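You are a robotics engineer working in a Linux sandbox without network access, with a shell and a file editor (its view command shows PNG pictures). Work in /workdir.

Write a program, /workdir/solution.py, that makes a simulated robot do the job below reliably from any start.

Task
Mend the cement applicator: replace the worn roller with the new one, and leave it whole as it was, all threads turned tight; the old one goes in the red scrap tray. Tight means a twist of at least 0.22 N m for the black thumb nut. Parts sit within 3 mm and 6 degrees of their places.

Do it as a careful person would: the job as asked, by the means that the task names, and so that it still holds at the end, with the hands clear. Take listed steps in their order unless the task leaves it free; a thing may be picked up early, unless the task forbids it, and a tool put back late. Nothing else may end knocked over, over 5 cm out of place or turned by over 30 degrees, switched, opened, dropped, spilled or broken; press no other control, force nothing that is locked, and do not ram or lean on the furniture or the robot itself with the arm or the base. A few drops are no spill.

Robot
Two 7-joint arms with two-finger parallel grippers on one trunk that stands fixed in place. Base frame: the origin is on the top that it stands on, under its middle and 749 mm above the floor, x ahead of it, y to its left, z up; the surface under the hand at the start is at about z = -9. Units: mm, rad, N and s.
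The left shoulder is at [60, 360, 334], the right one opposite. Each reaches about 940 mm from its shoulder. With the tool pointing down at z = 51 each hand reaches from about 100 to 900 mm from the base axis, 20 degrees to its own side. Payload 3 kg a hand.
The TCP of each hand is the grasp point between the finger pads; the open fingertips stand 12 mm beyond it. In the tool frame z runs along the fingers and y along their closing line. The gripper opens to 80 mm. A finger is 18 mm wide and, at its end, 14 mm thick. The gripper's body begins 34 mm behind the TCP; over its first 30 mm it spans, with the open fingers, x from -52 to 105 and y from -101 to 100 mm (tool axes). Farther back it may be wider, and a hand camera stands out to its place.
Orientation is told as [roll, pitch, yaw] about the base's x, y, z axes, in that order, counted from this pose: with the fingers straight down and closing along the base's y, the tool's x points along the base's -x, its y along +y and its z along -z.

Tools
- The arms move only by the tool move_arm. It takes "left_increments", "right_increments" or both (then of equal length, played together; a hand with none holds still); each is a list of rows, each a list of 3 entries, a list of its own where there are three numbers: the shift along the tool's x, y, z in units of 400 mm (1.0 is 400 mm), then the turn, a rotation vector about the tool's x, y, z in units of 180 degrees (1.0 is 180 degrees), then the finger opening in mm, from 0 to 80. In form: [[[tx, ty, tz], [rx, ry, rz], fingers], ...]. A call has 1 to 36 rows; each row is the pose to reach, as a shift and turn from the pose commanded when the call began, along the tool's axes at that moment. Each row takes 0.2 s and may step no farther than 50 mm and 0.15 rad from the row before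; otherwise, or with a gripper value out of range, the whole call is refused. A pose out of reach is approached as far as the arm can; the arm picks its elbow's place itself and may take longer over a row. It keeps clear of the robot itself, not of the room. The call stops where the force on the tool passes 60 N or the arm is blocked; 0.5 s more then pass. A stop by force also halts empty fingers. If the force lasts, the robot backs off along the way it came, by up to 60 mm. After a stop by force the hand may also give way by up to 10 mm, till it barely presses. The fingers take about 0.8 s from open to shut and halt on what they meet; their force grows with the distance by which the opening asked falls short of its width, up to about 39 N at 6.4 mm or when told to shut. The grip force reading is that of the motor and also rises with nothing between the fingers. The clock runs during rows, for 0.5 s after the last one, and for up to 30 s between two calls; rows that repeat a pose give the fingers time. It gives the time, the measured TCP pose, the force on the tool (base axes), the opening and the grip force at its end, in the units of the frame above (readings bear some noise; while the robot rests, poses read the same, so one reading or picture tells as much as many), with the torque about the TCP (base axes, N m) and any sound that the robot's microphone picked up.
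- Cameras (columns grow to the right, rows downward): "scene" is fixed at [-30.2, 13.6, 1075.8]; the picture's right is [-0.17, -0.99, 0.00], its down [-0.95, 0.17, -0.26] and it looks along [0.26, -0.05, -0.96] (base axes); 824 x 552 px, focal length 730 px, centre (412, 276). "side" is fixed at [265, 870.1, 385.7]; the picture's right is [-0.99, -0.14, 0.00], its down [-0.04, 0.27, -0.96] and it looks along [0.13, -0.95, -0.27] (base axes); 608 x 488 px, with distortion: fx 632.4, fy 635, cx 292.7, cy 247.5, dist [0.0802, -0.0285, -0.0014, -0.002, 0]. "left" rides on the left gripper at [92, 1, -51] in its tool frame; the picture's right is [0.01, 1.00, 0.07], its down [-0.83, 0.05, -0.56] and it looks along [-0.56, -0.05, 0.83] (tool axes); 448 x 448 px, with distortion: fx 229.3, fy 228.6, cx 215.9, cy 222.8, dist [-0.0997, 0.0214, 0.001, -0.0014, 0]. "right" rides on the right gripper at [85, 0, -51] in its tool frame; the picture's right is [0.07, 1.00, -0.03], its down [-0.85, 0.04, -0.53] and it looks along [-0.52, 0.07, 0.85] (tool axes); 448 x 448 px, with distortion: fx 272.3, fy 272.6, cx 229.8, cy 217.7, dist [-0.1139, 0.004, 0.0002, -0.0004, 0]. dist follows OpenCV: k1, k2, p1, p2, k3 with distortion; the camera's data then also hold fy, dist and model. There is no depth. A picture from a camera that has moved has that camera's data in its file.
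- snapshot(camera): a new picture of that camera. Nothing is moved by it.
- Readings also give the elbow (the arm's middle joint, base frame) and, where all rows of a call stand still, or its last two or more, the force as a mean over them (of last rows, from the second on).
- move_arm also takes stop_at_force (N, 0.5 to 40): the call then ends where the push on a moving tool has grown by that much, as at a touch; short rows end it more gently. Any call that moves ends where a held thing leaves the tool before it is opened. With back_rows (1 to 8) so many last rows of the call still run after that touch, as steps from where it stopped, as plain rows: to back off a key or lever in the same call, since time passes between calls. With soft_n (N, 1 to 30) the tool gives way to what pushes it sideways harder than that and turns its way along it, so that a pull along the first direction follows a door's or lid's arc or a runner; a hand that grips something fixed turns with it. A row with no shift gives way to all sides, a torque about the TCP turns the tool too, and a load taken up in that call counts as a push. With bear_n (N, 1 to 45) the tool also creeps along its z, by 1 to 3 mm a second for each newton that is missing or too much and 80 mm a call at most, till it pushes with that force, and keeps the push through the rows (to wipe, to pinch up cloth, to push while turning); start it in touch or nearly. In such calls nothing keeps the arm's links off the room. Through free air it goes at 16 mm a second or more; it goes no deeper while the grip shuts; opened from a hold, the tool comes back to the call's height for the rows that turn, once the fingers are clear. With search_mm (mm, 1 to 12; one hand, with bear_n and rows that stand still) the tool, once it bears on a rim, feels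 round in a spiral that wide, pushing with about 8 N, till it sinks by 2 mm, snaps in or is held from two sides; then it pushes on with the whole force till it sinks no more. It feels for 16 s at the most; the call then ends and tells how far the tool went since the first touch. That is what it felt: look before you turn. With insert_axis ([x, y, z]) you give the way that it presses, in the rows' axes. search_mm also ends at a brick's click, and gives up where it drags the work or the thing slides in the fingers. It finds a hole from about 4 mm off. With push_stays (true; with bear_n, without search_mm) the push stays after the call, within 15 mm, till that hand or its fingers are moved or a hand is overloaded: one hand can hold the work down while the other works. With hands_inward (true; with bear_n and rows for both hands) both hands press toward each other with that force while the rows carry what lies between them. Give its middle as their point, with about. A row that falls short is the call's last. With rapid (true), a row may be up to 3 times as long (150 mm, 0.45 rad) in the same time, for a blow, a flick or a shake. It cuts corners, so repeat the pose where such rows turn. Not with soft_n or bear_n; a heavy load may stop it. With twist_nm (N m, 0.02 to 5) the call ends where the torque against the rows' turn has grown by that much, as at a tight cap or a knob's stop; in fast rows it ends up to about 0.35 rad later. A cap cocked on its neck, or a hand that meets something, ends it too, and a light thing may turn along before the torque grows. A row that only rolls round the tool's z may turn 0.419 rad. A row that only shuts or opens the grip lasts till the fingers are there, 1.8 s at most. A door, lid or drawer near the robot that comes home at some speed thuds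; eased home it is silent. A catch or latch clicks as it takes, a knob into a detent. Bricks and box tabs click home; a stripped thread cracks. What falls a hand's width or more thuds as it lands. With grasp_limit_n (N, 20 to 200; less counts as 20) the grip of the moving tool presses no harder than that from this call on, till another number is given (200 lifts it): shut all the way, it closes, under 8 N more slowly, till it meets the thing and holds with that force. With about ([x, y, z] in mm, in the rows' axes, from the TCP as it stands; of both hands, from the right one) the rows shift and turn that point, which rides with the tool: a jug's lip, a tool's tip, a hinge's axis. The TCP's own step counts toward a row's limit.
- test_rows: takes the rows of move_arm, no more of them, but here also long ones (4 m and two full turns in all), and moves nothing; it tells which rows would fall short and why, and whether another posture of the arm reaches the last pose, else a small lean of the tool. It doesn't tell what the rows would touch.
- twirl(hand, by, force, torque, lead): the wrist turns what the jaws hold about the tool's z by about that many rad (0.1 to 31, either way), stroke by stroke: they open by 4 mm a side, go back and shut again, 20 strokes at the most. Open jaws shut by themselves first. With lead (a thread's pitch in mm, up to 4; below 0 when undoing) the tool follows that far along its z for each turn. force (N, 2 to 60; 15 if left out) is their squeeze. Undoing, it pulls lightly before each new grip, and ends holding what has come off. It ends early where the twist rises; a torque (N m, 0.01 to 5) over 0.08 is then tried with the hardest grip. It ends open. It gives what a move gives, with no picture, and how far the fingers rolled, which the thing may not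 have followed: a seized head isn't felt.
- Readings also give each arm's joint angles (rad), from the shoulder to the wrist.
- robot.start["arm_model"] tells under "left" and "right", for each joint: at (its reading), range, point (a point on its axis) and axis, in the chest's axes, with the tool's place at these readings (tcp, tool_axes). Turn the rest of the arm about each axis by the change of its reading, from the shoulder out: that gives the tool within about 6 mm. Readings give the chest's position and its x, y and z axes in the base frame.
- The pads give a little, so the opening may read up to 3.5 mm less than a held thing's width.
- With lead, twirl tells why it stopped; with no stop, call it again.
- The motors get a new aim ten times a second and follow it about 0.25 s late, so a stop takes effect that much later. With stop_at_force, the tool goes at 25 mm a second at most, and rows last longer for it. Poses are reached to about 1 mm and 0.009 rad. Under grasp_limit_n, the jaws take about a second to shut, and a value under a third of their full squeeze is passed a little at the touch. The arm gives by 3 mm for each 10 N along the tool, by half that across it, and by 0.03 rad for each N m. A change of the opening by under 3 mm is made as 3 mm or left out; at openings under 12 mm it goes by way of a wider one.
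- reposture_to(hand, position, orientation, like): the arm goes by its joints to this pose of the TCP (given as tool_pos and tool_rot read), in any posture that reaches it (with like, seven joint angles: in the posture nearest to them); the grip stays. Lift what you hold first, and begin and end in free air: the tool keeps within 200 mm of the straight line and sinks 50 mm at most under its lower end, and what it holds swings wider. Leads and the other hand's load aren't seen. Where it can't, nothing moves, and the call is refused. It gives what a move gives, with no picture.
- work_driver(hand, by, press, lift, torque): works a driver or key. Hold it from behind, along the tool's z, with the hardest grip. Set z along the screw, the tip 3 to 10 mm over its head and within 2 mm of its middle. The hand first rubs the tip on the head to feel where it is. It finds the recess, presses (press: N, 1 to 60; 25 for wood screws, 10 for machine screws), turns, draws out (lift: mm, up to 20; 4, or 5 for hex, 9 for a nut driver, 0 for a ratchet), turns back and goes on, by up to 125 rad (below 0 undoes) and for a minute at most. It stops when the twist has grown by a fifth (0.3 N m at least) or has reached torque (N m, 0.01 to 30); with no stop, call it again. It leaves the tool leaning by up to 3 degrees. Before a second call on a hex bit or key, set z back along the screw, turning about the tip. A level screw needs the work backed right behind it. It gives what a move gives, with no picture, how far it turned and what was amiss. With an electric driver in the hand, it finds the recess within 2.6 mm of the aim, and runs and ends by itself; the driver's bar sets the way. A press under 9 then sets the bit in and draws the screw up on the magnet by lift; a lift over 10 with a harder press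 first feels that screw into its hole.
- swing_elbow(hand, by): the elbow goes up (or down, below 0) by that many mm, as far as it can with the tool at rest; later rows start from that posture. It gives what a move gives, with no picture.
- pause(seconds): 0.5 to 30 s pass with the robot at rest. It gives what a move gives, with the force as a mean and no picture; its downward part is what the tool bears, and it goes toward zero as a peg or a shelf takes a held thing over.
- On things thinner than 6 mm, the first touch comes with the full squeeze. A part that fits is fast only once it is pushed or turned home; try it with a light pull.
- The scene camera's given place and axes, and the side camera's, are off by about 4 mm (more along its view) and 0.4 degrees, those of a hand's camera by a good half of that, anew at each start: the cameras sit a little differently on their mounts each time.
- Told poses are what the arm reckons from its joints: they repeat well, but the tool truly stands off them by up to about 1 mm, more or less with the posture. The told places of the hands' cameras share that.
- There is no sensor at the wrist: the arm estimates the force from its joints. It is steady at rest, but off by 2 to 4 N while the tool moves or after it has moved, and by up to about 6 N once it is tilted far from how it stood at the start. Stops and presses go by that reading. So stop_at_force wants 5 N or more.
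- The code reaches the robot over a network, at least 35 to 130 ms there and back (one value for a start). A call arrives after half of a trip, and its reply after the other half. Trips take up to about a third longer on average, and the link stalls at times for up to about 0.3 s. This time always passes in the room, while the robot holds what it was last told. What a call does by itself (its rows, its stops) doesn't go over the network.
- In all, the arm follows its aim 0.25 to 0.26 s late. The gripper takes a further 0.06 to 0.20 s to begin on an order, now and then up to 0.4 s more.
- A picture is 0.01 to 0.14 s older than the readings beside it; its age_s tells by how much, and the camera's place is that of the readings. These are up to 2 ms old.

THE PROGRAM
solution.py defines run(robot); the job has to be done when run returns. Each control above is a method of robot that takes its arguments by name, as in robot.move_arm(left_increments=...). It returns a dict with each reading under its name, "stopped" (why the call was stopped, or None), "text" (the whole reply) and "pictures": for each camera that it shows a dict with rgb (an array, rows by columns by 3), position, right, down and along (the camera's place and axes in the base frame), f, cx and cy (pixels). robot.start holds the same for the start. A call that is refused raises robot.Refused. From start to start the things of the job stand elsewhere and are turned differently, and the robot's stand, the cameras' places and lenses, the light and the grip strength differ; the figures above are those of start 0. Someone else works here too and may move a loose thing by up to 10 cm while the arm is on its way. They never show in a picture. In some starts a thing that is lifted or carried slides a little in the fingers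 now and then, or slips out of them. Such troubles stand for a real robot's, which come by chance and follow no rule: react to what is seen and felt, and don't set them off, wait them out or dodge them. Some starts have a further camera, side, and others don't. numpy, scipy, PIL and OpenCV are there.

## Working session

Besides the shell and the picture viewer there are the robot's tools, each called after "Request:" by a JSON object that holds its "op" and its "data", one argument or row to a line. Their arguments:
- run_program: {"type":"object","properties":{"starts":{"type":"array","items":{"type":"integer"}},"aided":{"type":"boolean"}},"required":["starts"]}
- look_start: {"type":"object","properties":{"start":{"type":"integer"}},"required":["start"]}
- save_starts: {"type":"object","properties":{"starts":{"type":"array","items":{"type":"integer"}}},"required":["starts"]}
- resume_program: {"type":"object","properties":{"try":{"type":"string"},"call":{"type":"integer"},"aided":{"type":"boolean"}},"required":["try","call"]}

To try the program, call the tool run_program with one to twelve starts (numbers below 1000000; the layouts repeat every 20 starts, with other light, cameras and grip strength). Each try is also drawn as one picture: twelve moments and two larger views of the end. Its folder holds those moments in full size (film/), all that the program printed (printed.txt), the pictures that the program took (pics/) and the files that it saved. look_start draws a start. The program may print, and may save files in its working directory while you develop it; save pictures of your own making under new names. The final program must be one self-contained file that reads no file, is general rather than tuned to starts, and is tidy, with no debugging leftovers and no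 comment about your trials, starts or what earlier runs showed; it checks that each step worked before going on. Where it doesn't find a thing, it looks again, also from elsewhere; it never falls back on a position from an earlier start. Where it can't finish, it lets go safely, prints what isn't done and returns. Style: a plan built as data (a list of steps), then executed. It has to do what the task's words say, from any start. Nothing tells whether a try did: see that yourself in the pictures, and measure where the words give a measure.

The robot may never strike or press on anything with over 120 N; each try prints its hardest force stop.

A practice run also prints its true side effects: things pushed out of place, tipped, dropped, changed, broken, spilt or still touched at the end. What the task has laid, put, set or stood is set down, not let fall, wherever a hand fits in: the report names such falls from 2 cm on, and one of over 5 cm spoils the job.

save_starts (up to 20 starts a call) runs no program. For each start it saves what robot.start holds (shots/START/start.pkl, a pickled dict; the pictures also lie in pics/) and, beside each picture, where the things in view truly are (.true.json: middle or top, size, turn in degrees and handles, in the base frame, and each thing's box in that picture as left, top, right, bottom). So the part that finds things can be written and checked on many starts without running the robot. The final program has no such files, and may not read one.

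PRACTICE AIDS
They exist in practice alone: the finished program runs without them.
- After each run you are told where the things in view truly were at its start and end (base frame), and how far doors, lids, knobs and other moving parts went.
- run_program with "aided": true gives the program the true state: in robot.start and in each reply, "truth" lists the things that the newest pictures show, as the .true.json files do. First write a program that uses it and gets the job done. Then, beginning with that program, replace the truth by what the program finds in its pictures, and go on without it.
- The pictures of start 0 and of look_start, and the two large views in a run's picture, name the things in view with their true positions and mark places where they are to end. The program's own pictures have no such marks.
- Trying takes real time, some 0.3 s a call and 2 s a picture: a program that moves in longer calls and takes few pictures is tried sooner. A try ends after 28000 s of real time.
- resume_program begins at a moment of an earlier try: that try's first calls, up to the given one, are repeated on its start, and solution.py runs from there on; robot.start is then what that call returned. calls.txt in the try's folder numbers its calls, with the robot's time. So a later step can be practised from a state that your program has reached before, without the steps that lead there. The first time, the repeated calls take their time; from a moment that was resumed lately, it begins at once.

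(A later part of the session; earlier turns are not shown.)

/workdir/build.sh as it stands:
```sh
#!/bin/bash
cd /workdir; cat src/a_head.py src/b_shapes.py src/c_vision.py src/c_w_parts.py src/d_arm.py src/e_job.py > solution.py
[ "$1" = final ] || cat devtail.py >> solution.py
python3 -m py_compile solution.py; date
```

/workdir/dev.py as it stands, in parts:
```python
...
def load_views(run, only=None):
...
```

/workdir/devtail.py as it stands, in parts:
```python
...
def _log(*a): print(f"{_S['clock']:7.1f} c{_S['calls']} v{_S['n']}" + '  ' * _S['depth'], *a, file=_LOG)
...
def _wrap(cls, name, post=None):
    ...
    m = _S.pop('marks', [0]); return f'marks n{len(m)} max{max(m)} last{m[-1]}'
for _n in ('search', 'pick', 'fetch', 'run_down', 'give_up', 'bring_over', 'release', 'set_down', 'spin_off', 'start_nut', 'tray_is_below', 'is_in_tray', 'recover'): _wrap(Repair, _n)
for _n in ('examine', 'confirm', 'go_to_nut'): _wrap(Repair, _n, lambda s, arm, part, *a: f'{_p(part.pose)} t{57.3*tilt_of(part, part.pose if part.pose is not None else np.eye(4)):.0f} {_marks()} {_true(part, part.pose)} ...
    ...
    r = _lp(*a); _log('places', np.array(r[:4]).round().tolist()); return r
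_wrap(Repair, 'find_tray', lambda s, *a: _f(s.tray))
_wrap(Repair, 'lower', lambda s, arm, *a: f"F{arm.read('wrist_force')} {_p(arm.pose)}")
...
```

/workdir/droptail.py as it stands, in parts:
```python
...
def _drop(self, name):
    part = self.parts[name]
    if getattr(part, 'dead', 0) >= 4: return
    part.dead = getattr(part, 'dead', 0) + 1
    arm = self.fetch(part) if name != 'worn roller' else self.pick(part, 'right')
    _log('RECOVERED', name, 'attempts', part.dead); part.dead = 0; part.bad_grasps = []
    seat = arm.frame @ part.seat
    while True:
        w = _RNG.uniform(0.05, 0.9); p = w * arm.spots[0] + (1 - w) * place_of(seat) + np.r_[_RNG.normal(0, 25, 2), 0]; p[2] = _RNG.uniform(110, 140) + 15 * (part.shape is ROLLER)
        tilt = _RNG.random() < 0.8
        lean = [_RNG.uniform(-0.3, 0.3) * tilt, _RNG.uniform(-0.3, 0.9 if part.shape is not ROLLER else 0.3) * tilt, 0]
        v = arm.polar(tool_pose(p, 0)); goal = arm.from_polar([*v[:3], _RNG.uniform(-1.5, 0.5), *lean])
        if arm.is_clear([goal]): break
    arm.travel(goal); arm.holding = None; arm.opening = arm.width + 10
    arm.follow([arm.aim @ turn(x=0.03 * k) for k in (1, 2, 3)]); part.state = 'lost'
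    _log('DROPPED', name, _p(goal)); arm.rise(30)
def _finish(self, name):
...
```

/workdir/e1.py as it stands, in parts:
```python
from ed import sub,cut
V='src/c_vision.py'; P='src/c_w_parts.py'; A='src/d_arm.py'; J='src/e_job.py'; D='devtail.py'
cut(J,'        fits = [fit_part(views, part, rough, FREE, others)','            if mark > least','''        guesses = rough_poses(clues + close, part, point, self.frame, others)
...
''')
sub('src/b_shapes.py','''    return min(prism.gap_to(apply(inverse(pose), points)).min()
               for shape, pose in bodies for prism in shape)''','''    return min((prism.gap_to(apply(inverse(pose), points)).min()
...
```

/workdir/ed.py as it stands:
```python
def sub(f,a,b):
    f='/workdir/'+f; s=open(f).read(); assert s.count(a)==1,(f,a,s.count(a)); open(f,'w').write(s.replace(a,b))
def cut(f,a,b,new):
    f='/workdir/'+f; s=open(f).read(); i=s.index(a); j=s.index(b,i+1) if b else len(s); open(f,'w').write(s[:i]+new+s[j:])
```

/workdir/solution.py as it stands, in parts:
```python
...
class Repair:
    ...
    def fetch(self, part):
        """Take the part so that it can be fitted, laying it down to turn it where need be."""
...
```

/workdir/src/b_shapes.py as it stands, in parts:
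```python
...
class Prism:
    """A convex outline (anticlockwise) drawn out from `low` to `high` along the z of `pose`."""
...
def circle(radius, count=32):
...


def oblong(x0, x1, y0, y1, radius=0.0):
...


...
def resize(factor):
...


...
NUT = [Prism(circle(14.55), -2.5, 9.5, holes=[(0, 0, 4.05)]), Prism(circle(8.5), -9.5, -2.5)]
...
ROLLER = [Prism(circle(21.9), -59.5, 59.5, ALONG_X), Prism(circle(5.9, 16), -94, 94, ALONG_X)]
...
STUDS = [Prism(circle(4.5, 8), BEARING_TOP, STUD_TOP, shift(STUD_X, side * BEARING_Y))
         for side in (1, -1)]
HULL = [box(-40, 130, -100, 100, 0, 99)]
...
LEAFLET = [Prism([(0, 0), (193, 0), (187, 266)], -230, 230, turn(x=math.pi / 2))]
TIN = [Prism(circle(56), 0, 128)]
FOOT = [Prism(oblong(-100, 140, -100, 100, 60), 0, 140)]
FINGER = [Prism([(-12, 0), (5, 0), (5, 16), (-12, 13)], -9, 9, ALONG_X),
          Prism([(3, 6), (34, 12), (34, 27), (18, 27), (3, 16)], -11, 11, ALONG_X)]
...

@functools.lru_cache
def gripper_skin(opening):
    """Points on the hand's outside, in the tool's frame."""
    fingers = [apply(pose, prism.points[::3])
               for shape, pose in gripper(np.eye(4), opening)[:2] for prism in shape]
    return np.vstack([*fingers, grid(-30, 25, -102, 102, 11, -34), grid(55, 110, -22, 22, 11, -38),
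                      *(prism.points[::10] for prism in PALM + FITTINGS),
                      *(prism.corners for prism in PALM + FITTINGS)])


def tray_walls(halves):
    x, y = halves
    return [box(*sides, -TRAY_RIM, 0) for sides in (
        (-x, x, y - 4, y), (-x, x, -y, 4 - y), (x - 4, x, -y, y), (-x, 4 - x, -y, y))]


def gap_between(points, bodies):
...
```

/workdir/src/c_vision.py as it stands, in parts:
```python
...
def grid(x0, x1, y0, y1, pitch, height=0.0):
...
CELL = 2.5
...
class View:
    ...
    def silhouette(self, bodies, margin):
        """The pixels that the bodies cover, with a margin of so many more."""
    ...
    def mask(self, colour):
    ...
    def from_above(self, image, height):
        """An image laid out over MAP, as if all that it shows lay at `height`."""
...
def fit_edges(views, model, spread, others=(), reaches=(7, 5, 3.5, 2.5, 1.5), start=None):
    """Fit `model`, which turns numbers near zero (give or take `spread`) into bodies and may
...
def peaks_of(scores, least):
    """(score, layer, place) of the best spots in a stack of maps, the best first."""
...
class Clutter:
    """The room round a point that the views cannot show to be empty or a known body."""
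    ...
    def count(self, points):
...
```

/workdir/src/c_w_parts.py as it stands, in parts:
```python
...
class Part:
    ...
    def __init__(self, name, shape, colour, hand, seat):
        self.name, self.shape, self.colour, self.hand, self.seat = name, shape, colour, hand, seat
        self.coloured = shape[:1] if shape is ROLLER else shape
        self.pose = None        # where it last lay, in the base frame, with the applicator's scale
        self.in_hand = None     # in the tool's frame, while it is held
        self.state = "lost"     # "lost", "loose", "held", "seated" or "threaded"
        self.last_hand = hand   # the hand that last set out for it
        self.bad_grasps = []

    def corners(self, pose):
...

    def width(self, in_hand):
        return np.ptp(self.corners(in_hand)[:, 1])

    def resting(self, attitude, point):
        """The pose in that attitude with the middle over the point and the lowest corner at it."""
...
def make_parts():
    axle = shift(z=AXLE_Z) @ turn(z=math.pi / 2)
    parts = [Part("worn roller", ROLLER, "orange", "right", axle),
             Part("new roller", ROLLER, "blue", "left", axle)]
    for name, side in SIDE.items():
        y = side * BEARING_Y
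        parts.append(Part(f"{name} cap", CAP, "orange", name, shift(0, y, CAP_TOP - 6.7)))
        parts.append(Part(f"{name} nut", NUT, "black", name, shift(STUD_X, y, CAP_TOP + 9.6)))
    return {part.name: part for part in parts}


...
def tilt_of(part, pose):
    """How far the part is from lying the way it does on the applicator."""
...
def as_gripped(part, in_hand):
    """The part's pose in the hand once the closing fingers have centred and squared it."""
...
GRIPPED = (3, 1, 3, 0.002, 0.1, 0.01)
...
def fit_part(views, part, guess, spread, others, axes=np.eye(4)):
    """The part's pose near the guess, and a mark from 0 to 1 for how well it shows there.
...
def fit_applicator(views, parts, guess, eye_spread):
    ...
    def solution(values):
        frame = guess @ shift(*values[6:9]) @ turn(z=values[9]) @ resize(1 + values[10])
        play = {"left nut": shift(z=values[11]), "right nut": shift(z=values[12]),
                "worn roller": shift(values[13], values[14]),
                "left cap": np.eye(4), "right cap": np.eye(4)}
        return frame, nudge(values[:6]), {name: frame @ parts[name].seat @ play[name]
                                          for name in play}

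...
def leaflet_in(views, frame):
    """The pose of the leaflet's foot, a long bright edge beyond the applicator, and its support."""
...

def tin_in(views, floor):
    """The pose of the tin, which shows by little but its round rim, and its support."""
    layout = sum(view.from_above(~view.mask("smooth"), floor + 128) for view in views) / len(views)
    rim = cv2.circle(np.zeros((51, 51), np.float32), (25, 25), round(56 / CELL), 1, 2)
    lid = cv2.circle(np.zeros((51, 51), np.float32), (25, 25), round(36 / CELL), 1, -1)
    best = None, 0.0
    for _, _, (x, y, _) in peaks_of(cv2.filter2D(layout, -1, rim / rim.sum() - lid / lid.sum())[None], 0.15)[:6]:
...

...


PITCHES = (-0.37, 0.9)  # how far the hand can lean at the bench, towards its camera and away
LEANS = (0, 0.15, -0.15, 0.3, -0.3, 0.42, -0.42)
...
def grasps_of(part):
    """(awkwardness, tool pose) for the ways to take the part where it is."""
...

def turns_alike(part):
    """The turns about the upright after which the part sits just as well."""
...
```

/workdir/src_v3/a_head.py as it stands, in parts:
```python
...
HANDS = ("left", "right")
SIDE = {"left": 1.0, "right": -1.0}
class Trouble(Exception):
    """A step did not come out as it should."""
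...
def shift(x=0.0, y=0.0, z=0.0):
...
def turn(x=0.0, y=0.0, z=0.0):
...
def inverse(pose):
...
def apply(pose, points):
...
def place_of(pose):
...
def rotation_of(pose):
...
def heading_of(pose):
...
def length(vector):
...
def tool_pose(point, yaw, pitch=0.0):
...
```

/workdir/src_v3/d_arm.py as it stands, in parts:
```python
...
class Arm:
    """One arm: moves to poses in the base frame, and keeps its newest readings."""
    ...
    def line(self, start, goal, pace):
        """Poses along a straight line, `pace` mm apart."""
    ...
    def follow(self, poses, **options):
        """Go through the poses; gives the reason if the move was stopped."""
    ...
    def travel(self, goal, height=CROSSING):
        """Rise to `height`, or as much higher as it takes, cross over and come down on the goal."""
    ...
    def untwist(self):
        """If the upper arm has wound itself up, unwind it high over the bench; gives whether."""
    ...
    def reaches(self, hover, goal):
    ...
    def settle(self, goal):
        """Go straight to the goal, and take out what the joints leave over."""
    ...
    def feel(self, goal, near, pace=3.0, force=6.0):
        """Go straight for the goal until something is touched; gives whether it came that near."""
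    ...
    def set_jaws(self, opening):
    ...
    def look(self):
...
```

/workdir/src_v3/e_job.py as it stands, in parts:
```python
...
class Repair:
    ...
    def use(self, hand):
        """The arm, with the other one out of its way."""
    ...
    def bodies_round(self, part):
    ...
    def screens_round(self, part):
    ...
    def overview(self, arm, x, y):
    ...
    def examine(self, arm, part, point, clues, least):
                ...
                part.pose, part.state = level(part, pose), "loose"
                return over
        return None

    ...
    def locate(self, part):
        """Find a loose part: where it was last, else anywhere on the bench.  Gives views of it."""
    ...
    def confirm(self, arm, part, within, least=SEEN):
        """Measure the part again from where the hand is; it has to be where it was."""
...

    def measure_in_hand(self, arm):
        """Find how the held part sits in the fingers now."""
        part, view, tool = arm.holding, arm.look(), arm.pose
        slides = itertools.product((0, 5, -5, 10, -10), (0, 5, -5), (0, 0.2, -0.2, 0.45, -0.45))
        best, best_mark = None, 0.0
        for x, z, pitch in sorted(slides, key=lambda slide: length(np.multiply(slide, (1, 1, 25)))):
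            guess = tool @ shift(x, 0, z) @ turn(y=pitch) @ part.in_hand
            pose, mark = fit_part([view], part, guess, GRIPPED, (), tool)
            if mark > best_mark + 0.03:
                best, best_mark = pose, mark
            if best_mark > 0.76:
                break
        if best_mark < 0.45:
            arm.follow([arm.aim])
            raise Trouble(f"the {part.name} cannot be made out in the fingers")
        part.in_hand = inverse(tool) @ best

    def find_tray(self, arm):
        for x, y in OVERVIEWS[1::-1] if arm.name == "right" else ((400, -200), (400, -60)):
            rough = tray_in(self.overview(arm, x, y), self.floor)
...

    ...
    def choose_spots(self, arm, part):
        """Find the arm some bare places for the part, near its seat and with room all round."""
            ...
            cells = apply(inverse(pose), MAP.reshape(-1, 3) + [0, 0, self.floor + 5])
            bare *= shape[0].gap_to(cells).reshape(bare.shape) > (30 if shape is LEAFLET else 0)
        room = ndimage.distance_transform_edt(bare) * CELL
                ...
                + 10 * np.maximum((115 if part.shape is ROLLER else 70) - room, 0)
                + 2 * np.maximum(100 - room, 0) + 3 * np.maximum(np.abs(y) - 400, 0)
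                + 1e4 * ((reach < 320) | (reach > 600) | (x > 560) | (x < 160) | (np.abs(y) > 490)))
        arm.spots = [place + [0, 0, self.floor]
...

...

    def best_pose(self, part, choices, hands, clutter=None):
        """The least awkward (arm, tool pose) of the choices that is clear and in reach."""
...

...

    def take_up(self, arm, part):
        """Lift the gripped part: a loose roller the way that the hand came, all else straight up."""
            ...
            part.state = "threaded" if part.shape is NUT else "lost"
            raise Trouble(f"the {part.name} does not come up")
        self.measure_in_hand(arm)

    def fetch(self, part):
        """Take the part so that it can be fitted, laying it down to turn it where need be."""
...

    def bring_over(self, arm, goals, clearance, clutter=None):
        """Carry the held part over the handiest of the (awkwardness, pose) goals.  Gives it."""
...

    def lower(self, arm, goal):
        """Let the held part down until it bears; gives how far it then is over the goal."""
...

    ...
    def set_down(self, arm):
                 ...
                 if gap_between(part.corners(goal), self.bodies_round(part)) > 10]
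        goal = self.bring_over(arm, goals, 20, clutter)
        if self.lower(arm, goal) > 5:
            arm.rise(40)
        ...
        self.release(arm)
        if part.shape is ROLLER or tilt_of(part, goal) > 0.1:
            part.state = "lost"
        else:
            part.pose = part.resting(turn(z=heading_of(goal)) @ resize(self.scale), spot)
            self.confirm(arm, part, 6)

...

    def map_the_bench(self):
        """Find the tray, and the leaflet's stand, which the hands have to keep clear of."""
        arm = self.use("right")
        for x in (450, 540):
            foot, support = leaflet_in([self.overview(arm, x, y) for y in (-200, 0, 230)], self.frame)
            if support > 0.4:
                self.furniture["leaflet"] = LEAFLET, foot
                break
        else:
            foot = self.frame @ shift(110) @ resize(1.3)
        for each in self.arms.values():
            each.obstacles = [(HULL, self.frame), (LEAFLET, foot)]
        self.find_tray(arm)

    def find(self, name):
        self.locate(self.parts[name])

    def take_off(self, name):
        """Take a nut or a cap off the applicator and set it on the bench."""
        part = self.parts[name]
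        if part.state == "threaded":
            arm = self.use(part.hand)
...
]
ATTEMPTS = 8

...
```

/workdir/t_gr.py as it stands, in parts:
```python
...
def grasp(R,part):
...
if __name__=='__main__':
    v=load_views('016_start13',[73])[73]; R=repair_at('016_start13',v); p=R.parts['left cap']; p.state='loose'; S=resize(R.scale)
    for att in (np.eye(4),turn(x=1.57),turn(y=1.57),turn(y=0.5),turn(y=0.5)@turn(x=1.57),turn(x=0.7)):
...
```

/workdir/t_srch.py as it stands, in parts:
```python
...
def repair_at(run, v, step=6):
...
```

```bash
cd /workdir && python3 - <<'E'
from ed import *
sub('src/b_shapes.py','''FOOT = [Prism(oblong(-100, 140, -100, 100, 60), 0, 140)]
''','')
sub('src/b_shapes.py','''def tray_walls(halves):''','''@functools.lru_cache
def gripper_sweep(opening):
    """Those points, with more for the hand's way in and for the fingertips' way as they shut."""
    skin = gripper_skin(opening)
    return np.vstack([skin, skin[::3] - [0, 0, 70], grid(-8, 8, -opening / 2, opening / 2, 2, 10)])


def tray_walls(halves):''')
cut('src/c_w_parts.py','def tin_in(','PITCHES = (','''def tin_in(views, floor, others):
    """The pose of the tin, which shows by little but its round rim, and its support."""
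    layout = np.mean([view.from_above(~(view.mask("smooth") | view.silhouette(others, 4)), floor + 128)
                      for view in views], axis=0)
    rim = cv2.circle(np.zeros((51, 51), np.float32), (25, 25), round(56 / CELL), 1, 2)
    lid = cv2.circle(np.zeros((51, 51), np.float32), (25, 25), round(36 / CELL), 1, -1)
    roundness = cv2.filter2D(layout, -1, rim / rim.sum() - lid / lid.sum())
    best = None, 0.0
    for _, _, (x, y, _) in peaks_of(roundness[None], 0.1)[:8]:
        def pose_of(values):
            return shift(x + values[0], y + values[1], floor) @ np.diag([*1 + values[[2, 2, 3]], 1])

        values, support = fit_edges(views, lambda values: [(TIN, pose_of(values))],
                                    (8, 8, 0.04, 0.04), reaches=(10, 8, 6, 4, 2.5, 1.5))
        if support > best[1] and gap_between([[x, y, floor + 20]], others) > 60:
            best = pose_of(values), support
    return best


''')
sub('src/c_w_parts.py','''        self.bad_grasps = []
''','''        self.bad_grasps = []    # the grasps tried in vain since it was last held
''')
sub('src/c_w_parts.py','''    def width(self, in_hand):''','''    def skin(self):
        return apply(self.pose, np.vstack([prism.points[::3] for prism in self.shape]))

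    def width(self, in_hand):''')
sub('src/c_w_parts.py','''def turns_alike(part):''','''def touches_of(part):
    """(awkwardness, tool pose) for the ways to put the shut fingertips on top of the part."""
    skin = part.skin()
    for along in (0,) if part.shape is NUT else (0, 15, -15, 30, -30):
        x, y, _ = apply(part.pose, [along, 0, 0])
        top = skin[np.hypot(skin[:, 0] - x, skin[:, 1] - y) < 16, 2].max()
        for k, pitch in itertools.product(range(12), (0, 0.3, -0.3, 0.6, 0.9)):
            tool = tool_pose((x, y, top + 8 * abs(pitch)), k * math.pi / 6, pitch)
            yield 3 * abs(pitch) + abs(along) / 15, tool @ shift(z=-12)


def ways_out(part, bodies, clutter, shoulders):
    """Level shifts that would give the part more room, the best first."""
    skin, ways = part.skin(), []
    halo = np.vstack([skin[::4] + [x, y, 0] for x, y in circle(18, 6)])
    touching = min(gap_between(skin, bodies), 0)
    for angle in np.arange(0, math.tau, math.pi / 12):
        if part.shape is ROLLER and abs(math.sin(angle)) > 0.3:
            continue
        direction, toil, stops = turn(z=heading_of(part.pose) + angle)[:3, 0], 0.0, []
        for way in np.outer(np.arange(6, 121, 6), direction):
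            gap = gap_between(skin + way, bodies)
            if gap < touching - 2.5:
                break
            toil += 0.2 + 4 * clutter.count(skin + way) / len(skin)
            reach = min(length((place_of(part.pose) + way)[:2] - place) for place in shoulders)
            stops.append((toil - min(gap, 40) / 8 + 10 * clutter.count(halo + way) / len(halo)
                          + max(260 - reach, reach - 550, 0) / 15, way))
        if stops[3:]:
            ways.append(min(stops[3:], key=lambda stop: stop[0]))
    return [way for _, way in sorted(ways, key=lambda stop: stop[0])]


def turns_alike(part):''')

cut('src/e_job.py','    def measure_in_hand(','    def find_tray(','''    def measure_in_hand(self, arm):
        """Find how the held part sits in the fingers now; gives whether it could be made out."""
        part, view, tool = arm.holding, arm.look(), arm.pose
        slides = itertools.product((0, 5, -5, 10, -10), (0, 5, -5), (0, 0.2, -0.2, 0.45, -0.45))
        best, best_mark = None, 0.0
        for x, z, pitch in sorted(slides, key=lambda slide: length(np.multiply(slide, (1, 1, 25)))):
            guess = tool @ shift(x, 0, z) @ turn(y=pitch) @ part.in_hand
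            pose, mark = fit_part([view], part, guess, GRIPPED, (), tool)
            if mark > best_mark + 0.03:
                best, best_mark = pose, mark
            if best_mark > 0.76:
                break
        if best_mark < 0.45:
            arm.follow([arm.aim])
            return False
        part.in_hand = inverse(tool) @ best
        return True

''')
sub('src/e_job.py','''                + 2 * np.maximum(100 - room, 0) + 3 * np.maximum(np.abs(y) - 400, 0)
''','''                + 2 * np.maximum(100 - room, 0) + 3 * np.maximum(np.abs(y * arm.side - 190) - 210, 0)
''')
sub('src/e_job.py','''(30 if shape is LEAFLET else 0)''','''(0 if shape is HULL else 30)''')
cut('src/e_job.py','    def best_pose(','    def take_up(','''    def best_pose(self, part, choices, hands, clutter=None, slide=None):
        """The least awkward (arm, tool pose) of the choices that is clear and in reach, or None.
        With a `slide`, the shut hand has to be clear all along that shift."""
        firm = self.screens_round(part) + [(STUDS, self.frame)]
        leaflet = [body for body in self.bodies_round(part) if body[0] is LEAFLET]
        ranked = []
        for awkward, tool in choices:
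            if slide is None:
                in_hand = part.in_hand if part.state == "held" else inverse(tool) @ part.pose
                points = apply(tool, gripper_sweep(round(part.width(in_hand)) + 13))
            else:
                points = np.vstack([apply(tool, gripper_sweep(0)[::2]) + way
                                    for way in np.linspace(0, slide, 6)])
            gap = min(gap_between(points, firm), points[:, 2].min() - self.floor)
            to_leaflet = gap_between(points, leaflet)
            if min(gap, to_leaflet) < -0.8:
                continue
            awkward += (0.3 * max(0.0, 4 - gap) + 0.1 * max(0.0, 25 - to_leaflet)
                        + (0.04 * clutter.count(points) if clutter else 0))
            awkward += sum(2 * math.exp(-length(place_of(miss)) / 15 - length(rotation_of(miss)))
                           for miss in (inverse(bad) @ tool for bad in part.bad_grasps))
            for rank, arm in enumerate(self.arms[hand] for hand in hands):
                strain = arm.strain(tool)
                if strain < math.inf:
                    ranked.append((awkward + strain + 0.6 * rank, arm.name, tool))
        for _, hand, tool in sorted(ranked, key=lambda choice: choice[0])[:120 if slide is None else 25]:
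            arm = self.use(hand)
            hover = shift(z=70) @ tool if arm.holding else tool @ shift(z=-70)
            if arm.reaches(hover, tool) or arm.untwist() and arm.reaches(hover, tool):
                return arm, tool
        return None

    def draw_out(self, part, hands, clutter):
        """Slide a hemmed-in part into the open, with the fingertips on top; gives whether it could."""
        shoulders = [arm.shoulder for arm in self.arms.values()]
        for way in ways_out(part, self.bodies_round(part), clutter, shoulders)[:8]:
            choice = self.best_pose(part, touches_of(part), hands, clutter, way)
            if choice:
                break
        else:
            return False
        arm, tool = choice
        arm.opening, part.state = 0.0, "lost"
        arm.travel(tool @ shift(z=-70))
        if arm.feel(shift(z=8) @ tool, 3):
            arm.feel(shift(z=-6) @ tool, 8, pace=1.5)
            arm.follow([arm.aim] * 3 + arm.line(arm.aim, shift(*way) @ arm.aim, 4),
                       bear_n=7, insert_axis=(-arm.aim[2, :3]).tolist(), stop_at_force=20)
        arm.feel(shift(z=10) @ arm.aim @ shift(z=-50), 5, pace=5, force=25)
        return True

    def choose_grasp(self, part, hand):
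        """The (arm, tool pose) to take the part with, or None.  A loose part is drawn out first
        if there is no room for the fingers, or if they have failed twice."""
        if part.state == "seated":
            part.pose = self.arms[hand].frame @ part.seat
            return self.best_pose(part, grasps_of(part), (hand,))
        hands = sorted(HANDS, key=lambda name: name != hand)
        for draws in range(3):
            views = self.locate(part)
            clutter = Clutter(views, self.screens_round(part) + [(part.shape, part.pose)],
                              place_of(part.pose), self.floor)
            choice = self.best_pose(part, grasps_of(part), hands, clutter)
            hemmed_in = not choice or not draws and len(part.bad_grasps) in (2, 4, 6)
            if draws == 2 or not hemmed_in or not self.draw_out(part, hands, clutter):
                return choice

    def pick(self, part, hand):
        """Take the part, by preference with that hand, and lift it clear."""
        choice = self.choose_grasp(part, hand)
        if not choice:
            raise Trouble(f"no grasp of the {part.name} is clear and in reach")
        arm, tool = choice
        part.bad_grasps.append(tool)
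        self.choose_spots(arm, part)
        in_hand = inverse(tool) @ part.pose
        width = part.width(as_gripped(part, in_hand))
        arm.opening = part.width(in_hand) + 13
        arm.travel(tool @ shift(z=-70))
        before = part.pose
        self.confirm(arm, part, 6)
        tool = (shift(*place_of(part.pose - before)) @ tool if part.shape is NUT
                else part.pose @ inverse(in_hand))
        arm.settle(tool @ shift(z=-45))
        if arm.feel(tool, 2.0):
            arm.settle(tool)
        elif length(place_of(arm.pose - tool)) > 5:
            raise Trouble(f"the hand met something on its way to the {part.name}")
        self.confirm(arm, part, 4, least=0.3)
        arm.set_jaws(0)
        if not -4.5 < arm.width - width < 1.5:
            arm.set_jaws(max(width, arm.width) + 13)
            raise Trouble(f"the fingers did not close on the {part.name} alone")
        self.take_up(arm, part)
        part.bad_grasps.clear()
        return arm

''')
sub('src/e_job.py','''            raise Trouble(f"the {part.name} does not come up")
        self.measure_in_hand(arm)
''','''            raise Trouble(f"the {part.name} does not come up")
        if not self.measure_in_hand(arm):
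            raise Trouble(f"the {part.name} cannot be made out in the fingers")
''')
cut('src/e_job.py','    def bring_over(','    def lower(','''    def carry(self, arm, goals, clearance, clutter=None):
        """Carry the held part over the handiest of the (awkwardness, pose) goals.  Gives it."""
        part = arm.holding
        choices = [(awkward, goal @ inverse(part.in_hand)) for awkward, goal in goals]
        choice = self.best_pose(part, choices, (arm.name,), clutter)
        if not choice:
            raise Trouble(f"no way to put the {part.name} down is clear and in reach")
        arm.travel(shift(z=clearance) @ choice[1])
        return choice[1] @ part.in_hand

    def bring_over(self, arm, goals, clearance):
        """Carry the held part over a goal, and line it up until the camera agrees.  Gives it."""
        part, goal = arm.holding, self.carry(arm, goals, clearance + 15)
        tool = arm.aim
        for _ in range(5):
            if not self.measure_in_hand(arm):
                break
            hover = shift(z=clearance) @ goal @ inverse(part.in_hand)
            if length(rotation_of(inverse(tool) @ hover)) > 0.2:
                break
            if length(place_of(hover) - place_of(arm.aim)) < 1.0:
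                return goal
            arm.settle(hover)
        raise Trouble(f"the {part.name} has shifted in the fingers")

''')
sub('src/e_job.py','''        goal = self.bring_over(arm, goals, 20, clutter)
        if self.lower(arm, goal) > 5:''','''        self.carry(arm, goals, 35, clutter)
        self.measure_in_hand(arm)
        hanging = arm.aim @ part.in_hand
        goal = part.resting(hanging, (*hanging[:2, 3], self.floor))
        if self.lower(arm, goal) > 5:''')
sub('src/e_job.py','''        if part.shape is ROLLER or tilt_of(part, goal) > 0.1:
            part.state = "lost"
        else:
            part.pose = part.resting(turn(z=heading_of(goal)) @ resize(self.scale), spot)
''','''        if part.shape is ROLLER or tilt_of(part, goal) > 0.1 or arm.aim[2, 2] > -0.9:
            part.state = "lost"
        else:
            part.pose = part.resting(turn(z=heading_of(goal)) @ resize(self.scale),
                                     (*part.pose[:2, 3], self.floor))
''')
sub('src/e_job.py','''                return over
        return None''','''                return over + views[1:]
        return None''')
cut('src/e_job.py','    def map_the_bench(','    def find(','''    def map_the_bench(self):
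        """Find the tray, and the leaflet's stand and the tin, which the hands keep clear of."""
        arm = self.use("right")
        for x in (450, 540):
            foot, support = leaflet_in([self.overview(arm, x, y) for y in (-200, 0, 230)], self.frame)
            if support > 0.4:
                self.furniture["leaflet"] = LEAFLET, foot
                break
        else:
            foot = self.frame @ shift(110) @ resize(1.3)
        obstacles = [(HULL, self.frame), (LEAFLET, foot)]
        for each in self.arms.values():
            each.obstacles = obstacles
        self.find_tray(arm)
        views = [self.overview(arm, x, y) for x, y in ((600, 400), (520, 480), (600, 550))]
        tin, support = tin_in(views, self.floor, [*obstacles, self.furniture["tray"]])
        if support > 0.35:
            self.furniture["tin"] = TIN, tin @ resize(1.15)
            obstacles.append(self.furniture["tin"])

''')
sub('src/e_job.py','ATTEMPTS = 8','ATTEMPTS = 12')
sub('devtail.py',"'tray_is_below', 'is_in_tray', 'recover')","'tray_is_below', 'is_in_tray', 'recover', 'draw_out')")
sub('devtail.py',"_wrap(Repair, 'find_tray'","""_ti = tin_in
def tin_in(*a):
    r = _ti(*a); _log('tin', r[0] is not None and (place_of(r[0]), np.diag(r[0])), r[1], [t['centre'] for t in _S['truth'] or [] if ' tin' in t['name']]); return r
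_wo = ways_out
def ways_out(*a):
    r = _wo(*a); _log('ways', np.array(r[:4]).round().tolist()); return r
_wrap(Repair, 'find_tray'""")
E
cat > t_draw.py <<'E'
from t_gr import *
def case(run,name,v0,n=6):
    V=load_views(run,list(range(v0-n+1,v0+2))); R=repair_at(run,V[v0+1]); part=R.parts[name]; part.state='loose'
    R.arms={}
    for h in HANDS:
        a=Arm.__new__(Arm); a.name,a.side,a.holding=h,SIDE[h],None; a.shoulder=np.array([60,360*SIDE[h]]); a.reaches=lambda *x:True; R.arms[h]=a
    R.use=lambda h:R.arms[h]; t=time.time()
    cl=Clutter([V[k] for k in range(v0-n+1,v0+1)],R.screens_round(part)+[(part.shape,part.pose)],place_of(part.pose),R.floor)
    c=R.best_pose(part,grasps_of(part),HANDS,cl); t1=time.time()
    W=ways_out(part,R.bodies_round(part),cl,[a.shoulder for a in R.arms.values()])
    print(run,name,place_of(part.pose),'grasp',c and (place_of(c[1]),c[1][:3,2]),round(t1-t,1),'ways',np.array(W[:4])[:,:2].round().tolist() if W else None,round(time.time()-t1,1))
    for w in W[:8]:
        c=R.best_pose(part,touches_of(part),HANDS,cl,w)
        if c: print('    ',w,c[0].name,place_of(c[1]),c[1][:3,2],round(time.time()-t1,1)); break
case('017_start12','right cap',85); case('017_start9','right cap',109); case('017_start7','worn roller',110,3); case('017_start19','left nut',268); case('017_start19','left cap',101); case('017_start1','right nut',323); case('016_start1','new roller',91,3);case('016_start18','new roller',91,3)
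E
python3 t_draw.py; python3 t_gr.py; grep -n "no pose" -B3 runs/017_start1[34]/log.txt | grep examine | cut -c1-150
```

```text
017_start12 right cap [208.68  20.15   4.04] grasp None 3.3 ways [[-28.0, 23.0], [-28.0, 39.0], [-55.0, 25.0], [-27.0, 73.0]] 0.1
     [-27.79  22.89   0.  ] left [208.68  20.15  22.94] [ 0.  0. -1.] 1.3
017_start9 right cap [ 366.14 -162.5     5.43] grasp None 3.5 ways [[50.0, -34.0], [39.0, -45.0], [29.0, -59.0], [62.0, -22.0]] 0.2
     [ 49.62 -33.73   0.  ] left [ 366.14 -162.5    24.1 ] [ 0. -0. -1.] 1.3
017_start7 worn roller [388.92 -79.81  20.07] grasp None 3.8 ways [[24.0, 2.0], [-22.0, 10.0], [24.0, -4.0], [-24.0, 4.0]] 0.1
     [23.89  2.32  0.  ] left [388.92 -79.81  53.37] [-0. -0. -1.] 1.3
017_start19 left nut [ 181.45 -264.48    9.47] grasp (array([ 181.45, -264.48,   15.33]), array([ 0.32,  0.16, -0.93])) 3.7 ways [[-12.0, 119.0], [19.0, 118.0], [15.0, 33.0], [15.0, 19.0]] 0.2
     [-11.86 119.41   0.  ] left [ 181.45 -264.48   31.48] [ 0.  0. -1.] 0.4
017_start19 left cap [421.73 140.39   6.48] grasp (array([398.71, 160.42,  15.03]), array([ 0.,  0., -1.])) 3.5 ways [[-22.0, 11.0], [-24.0, 5.0], [-24.0, -2.0], [-18.0, 16.0]] 0.2
     [-21.57  10.53   0.  ] left [421.73 140.39  25.54] [ 0. -0. -1.] 1.5
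017_start1 right nut [556.06 -50.51   3.46] grasp None 3.2 ways [[-41.0, -9.0], [-37.0, -19.0], [-42.0, 2.0], [-36.0, -32.0]] 0.1
     [-41.04  -8.92   0.  ] left [552.51 -50.51  35.1 ] [ 0.3   0.   -0.96] 0.3
016_start1 new roller [220.99 269.7   12.77] grasp (array([220.98, 269.67,  16.77]), array([ 0.  ,  0.01, -1.  ])) 4.1 ways [[28.0, 32.0], [16.0, 32.0], [5.0, 24.0], [-16.0, -18.0]] 0.2
     [27.64 31.62  0.  ] right [220.99 269.7   47.34] [-0.  0. -1.] 1.3
016_start18 new roller [272.77 257.9   24.24] grasp (array([239.15, 230.  ,  28.08]), array([-0.18,  0.23, -0.96])) 4.0 ways [[28.0, 12.0], [28.0, 22.0], [14.0, 19.0], [-14.0, -19.0]] 0.2
     [27.59 11.79  0.  ] right [272.77 257.9   57.88] [ 0.  0. -1.] 1.4
left cap left [453.21 168.     8.99] z [-0.3   0.   -0.96] inhand [27.05  0.   18.15] w 22 lay [(0.0, 0.0)] 0.5
left cap left [424.56 168.01  21.32] z [-0.15 -0.   -0.99] inhand [ 0.    0.   17.11] w 13 lay [(0.0, 1.07), (0.0, 1.07)] 0.6
left cap left [415.16 168.    63.88] z [ 0.7   0.   -0.72] inhand [19.73  0.   30.1 ] w 22 lay [(0.0, 0.0)] 0.5
left cap left [450.21 168.    11.36] z [-0.34  0.   -0.94] inhand [28.    0.    5.55] w 22 lay [(0.0, 0.0)] 0.6
left cap left [429.25 168.01  31.93] z [-0.48 -0.   -0.88] inhand [ 0.    0.   15.11] w 13 lay [(0.0, 1.07), (0.0, 1.07), (0.0, 1.07), (0.0, 1.07)] 0.7
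left cap left [453.21 166.14  14.44] z [-0.3   0.19 -0.94] inhand [27.05  0.   18.15] w 23 lay [(0.5, 0.08)] 0.7
left cap left [284.76  77.19  68.1 ] z [-0. -0. -1.] inhand [28.32  0.    7.78] w 22 lay [(0.0, 0.0), (0.0, 0.0)] 0.5
left nut left [484.14 225.85  14.01] z [ 0.  0. -1.] inhand [2.87 0.   5.71] w 30 lay [(5.6, 1.85), (5.6, 1.85)] 0.3
left nut left [400.   215.     6.94] z [-0. -0. -1.] inhand [0.  0.  6.5] w 30 lay [(0.0, 0.0), (0.0, 0.0)] 0.6
left nut left [402.83 215.     9.53] z [-0.38 -0.22 -0.9 ] inhand [-0.23  0.    6.09] w 30 lay [(0.3, 0.04), (0.3, 0.04)] 0.3
left nut left [403.61 215.     8.67] z [-0.17 -0.1  -0.98] inhand [2.45 0.   3.66] w 31 lay [(5.3, 1.0), (5.1, 1.37), (5.3, 1.0)] 0.3
left nut left [400.01 215.     6.52] z [ 0.18 -0.31 -0.93] inhand [2.19 0.   5.65] w 30 lay [(5.6, 1.87), (5.6, 1.87)] 0.6
runs/017_start13/log.txt-155-  601.9 c295 v98       < examine . [ 586.39 -190.54   -0.35] y-84.6 zx0.0 zy0.0 t0 marks n62 max0.91 last0.9 TRUE [586.0,
runs/017_start14/log.txt-106-  450.4 c213 v71       < examine . [230.44 -53.24   2.93] y-81.1 zx0.0 zy-0.0 t0 marks n62 max0.92 last0.92 TRUE [230.0, 
```

```bash
cd /workdir && grep -c "def draw_out" src/e_job.py && python3 - <<'E'
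from ed import *
cut('src/c_w_parts.py','def ways_out(','def turns_alike(','''def ways_out(part, bodies, clutter, shoulders):
    """Level shifts that would give the part room, and the fingers round it; the best first."""
    skin, ways = part.skin(), []
    halo = np.vstack([skin[::4] + [x, y, 0] for x, y in circle(18, 6)])
    hands = [apply(tool, gripper_sweep(round(part.width(inverse(tool) @ part.pose)) + 13)[::4])
             for _, tool in sorted(grasps_of(part), key=lambda grasp: grasp[0])[:40:4]]
    touching = min(gap_between(skin, bodies), 0)
    for angle in np.arange(0, math.tau, math.pi / 12):
        if part.shape is ROLLER and abs(math.sin(angle)) > 0.3:
            continue
        direction, toil, stops = turn(z=heading_of(part.pose) + angle)[:3, 0], 0.0, []
        for way in np.outer(np.arange(8, 130, 8), direction):
            gap = gap_between(skin + way, bodies)
            if gap < touching - 2.5:
                break
            toil += 0.25 + 5 * clutter.count(skin + way) / len(skin)
            room = min(gap, 40) / 8 + min(max(gap_between(hand + way, bodies) for hand in hands), 8)
            reach = min(length((place_of(part.pose) + way)[:2] - place) for place in shoulders)
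            stops.append((toil - room + 10 * clutter.count(halo + way) / len(halo)
                          + max(260 - reach, reach - 550, 0) / 15, way))
        if stops[2:]:
            ways.append(min(stops[2:], key=lambda stop: stop[0]))
    return [way for _, way in sorted(ways, key=lambda stop: stop[0])]


''')
E
python3 t_draw.py
```

```text
1
017_start12 right cap [208.68  20.15   4.04] grasp None 3.3 ways [[-43.0, 36.0], [-37.0, 52.0], [-58.0, 27.0], [-28.0, 75.0]] 1.2
     [-43.23  35.6    0.  ] left [208.68  20.15  22.94] [ 0.  0. -1.] 2.4
017_start9 right cap [ 366.14 -162.5     5.43] grasp None 3.5 ways [[42.0, -48.0], [53.0, -36.0], [60.0, -21.0], [28.0, -58.0]] 2.3
     [ 41.81 -48.45   0.  ] left [ 366.14 -162.5    24.1 ] [ 0. -0. -1.] 3.5
017_start7 worn roller [388.92 -79.81  20.07] grasp None 3.7 ways [[40.0, 4.0], [-118.0, 20.0], [-127.0, -12.0], [24.0, -4.0]] 0.4
     [39.81  3.86  0.  ] left [388.92 -79.81  53.37] [-0. -0. -1.] 1.6
017_start19 left nut [ 181.45 -264.48    9.47] grasp (array([ 181.45, -264.48,   15.33]), array([ 0.32,  0.16, -0.93])) 3.3 ways [[-13.0, 127.0], [19.0, 118.0], [13.0, 29.0], [-45.0, 120.0]] 2.1
     [-12.65 127.37   0.  ] left [ 181.45 -264.48   31.48] [ 0.  0. -1.] 2.3
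017_start19 left cap [421.73 140.39   6.48] grasp (array([398.71, 160.42,  15.03]), array([ 0.,  0., -1.])) 3.2 ways [[-22.0, 11.0], [-24.0, 5.0], [-24.0, -2.0], [-18.0, 16.0]] 1.9
     [-21.57  10.53   0.  ] left [421.73 140.39  25.54] [ 0. -0. -1.] 3.1
017_start1 right nut [556.06 -50.51   3.46] grasp None 3.2 ways [[-56.0, 3.0], [-55.0, -12.0], [-50.0, -26.0], [-41.0, -38.0]] 1.2
     [-55.94   2.68   0.  ] left [556.06 -50.51  33.24] [ 0.  0. -1.] 1.4
016_start1 new roller [220.99 269.7   12.77] grasp (array([220.98, 269.67,  16.77]), array([ 0.  ,  0.01, -1.  ])) 4.0 ways [[84.0, 96.0], [18.0, 36.0], [5.0, 24.0], [-16.0, -18.0]] 0.7
     [84.25 96.37  0.  ] right [220.99 269.7   47.34] [-0.  0. -1.] 1.8
016_start18 new roller [272.77 257.9   24.24] grasp (array([239.15, 230.  ,  28.08]), array([-0.18,  0.23, -0.96])) 3.8 ways [[29.0, 13.0], [25.0, 20.0], [14.0, 19.0], [-14.0, -19.0]] 0.6
     [29.43 12.57  0.  ] right [272.77 257.9   57.88] [ 0.  0. -1.] 1.8
```

```bash
cd /workdir && python3 - <<'E'
from ed import *
sub('droptail.py',"""    arm = self.fetch(part) if name != 'worn roller'""","""    if name == 'worn roller': self.find_tray(self.use('right'))
    arm = self.fetch(part) if name != 'worn roller'""")
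sub('droptail.py',"""part.state = 'lost'
""","""part.state = 'lost'; part.drops = getattr(part, 'drops', 0) + 1
    if part.drops != 2: part.bad_grasps = [np.eye(4)] * 2
""")
E
./build.sh && cat droptail.py >> solution.py
```

```text
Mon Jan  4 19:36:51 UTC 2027
```

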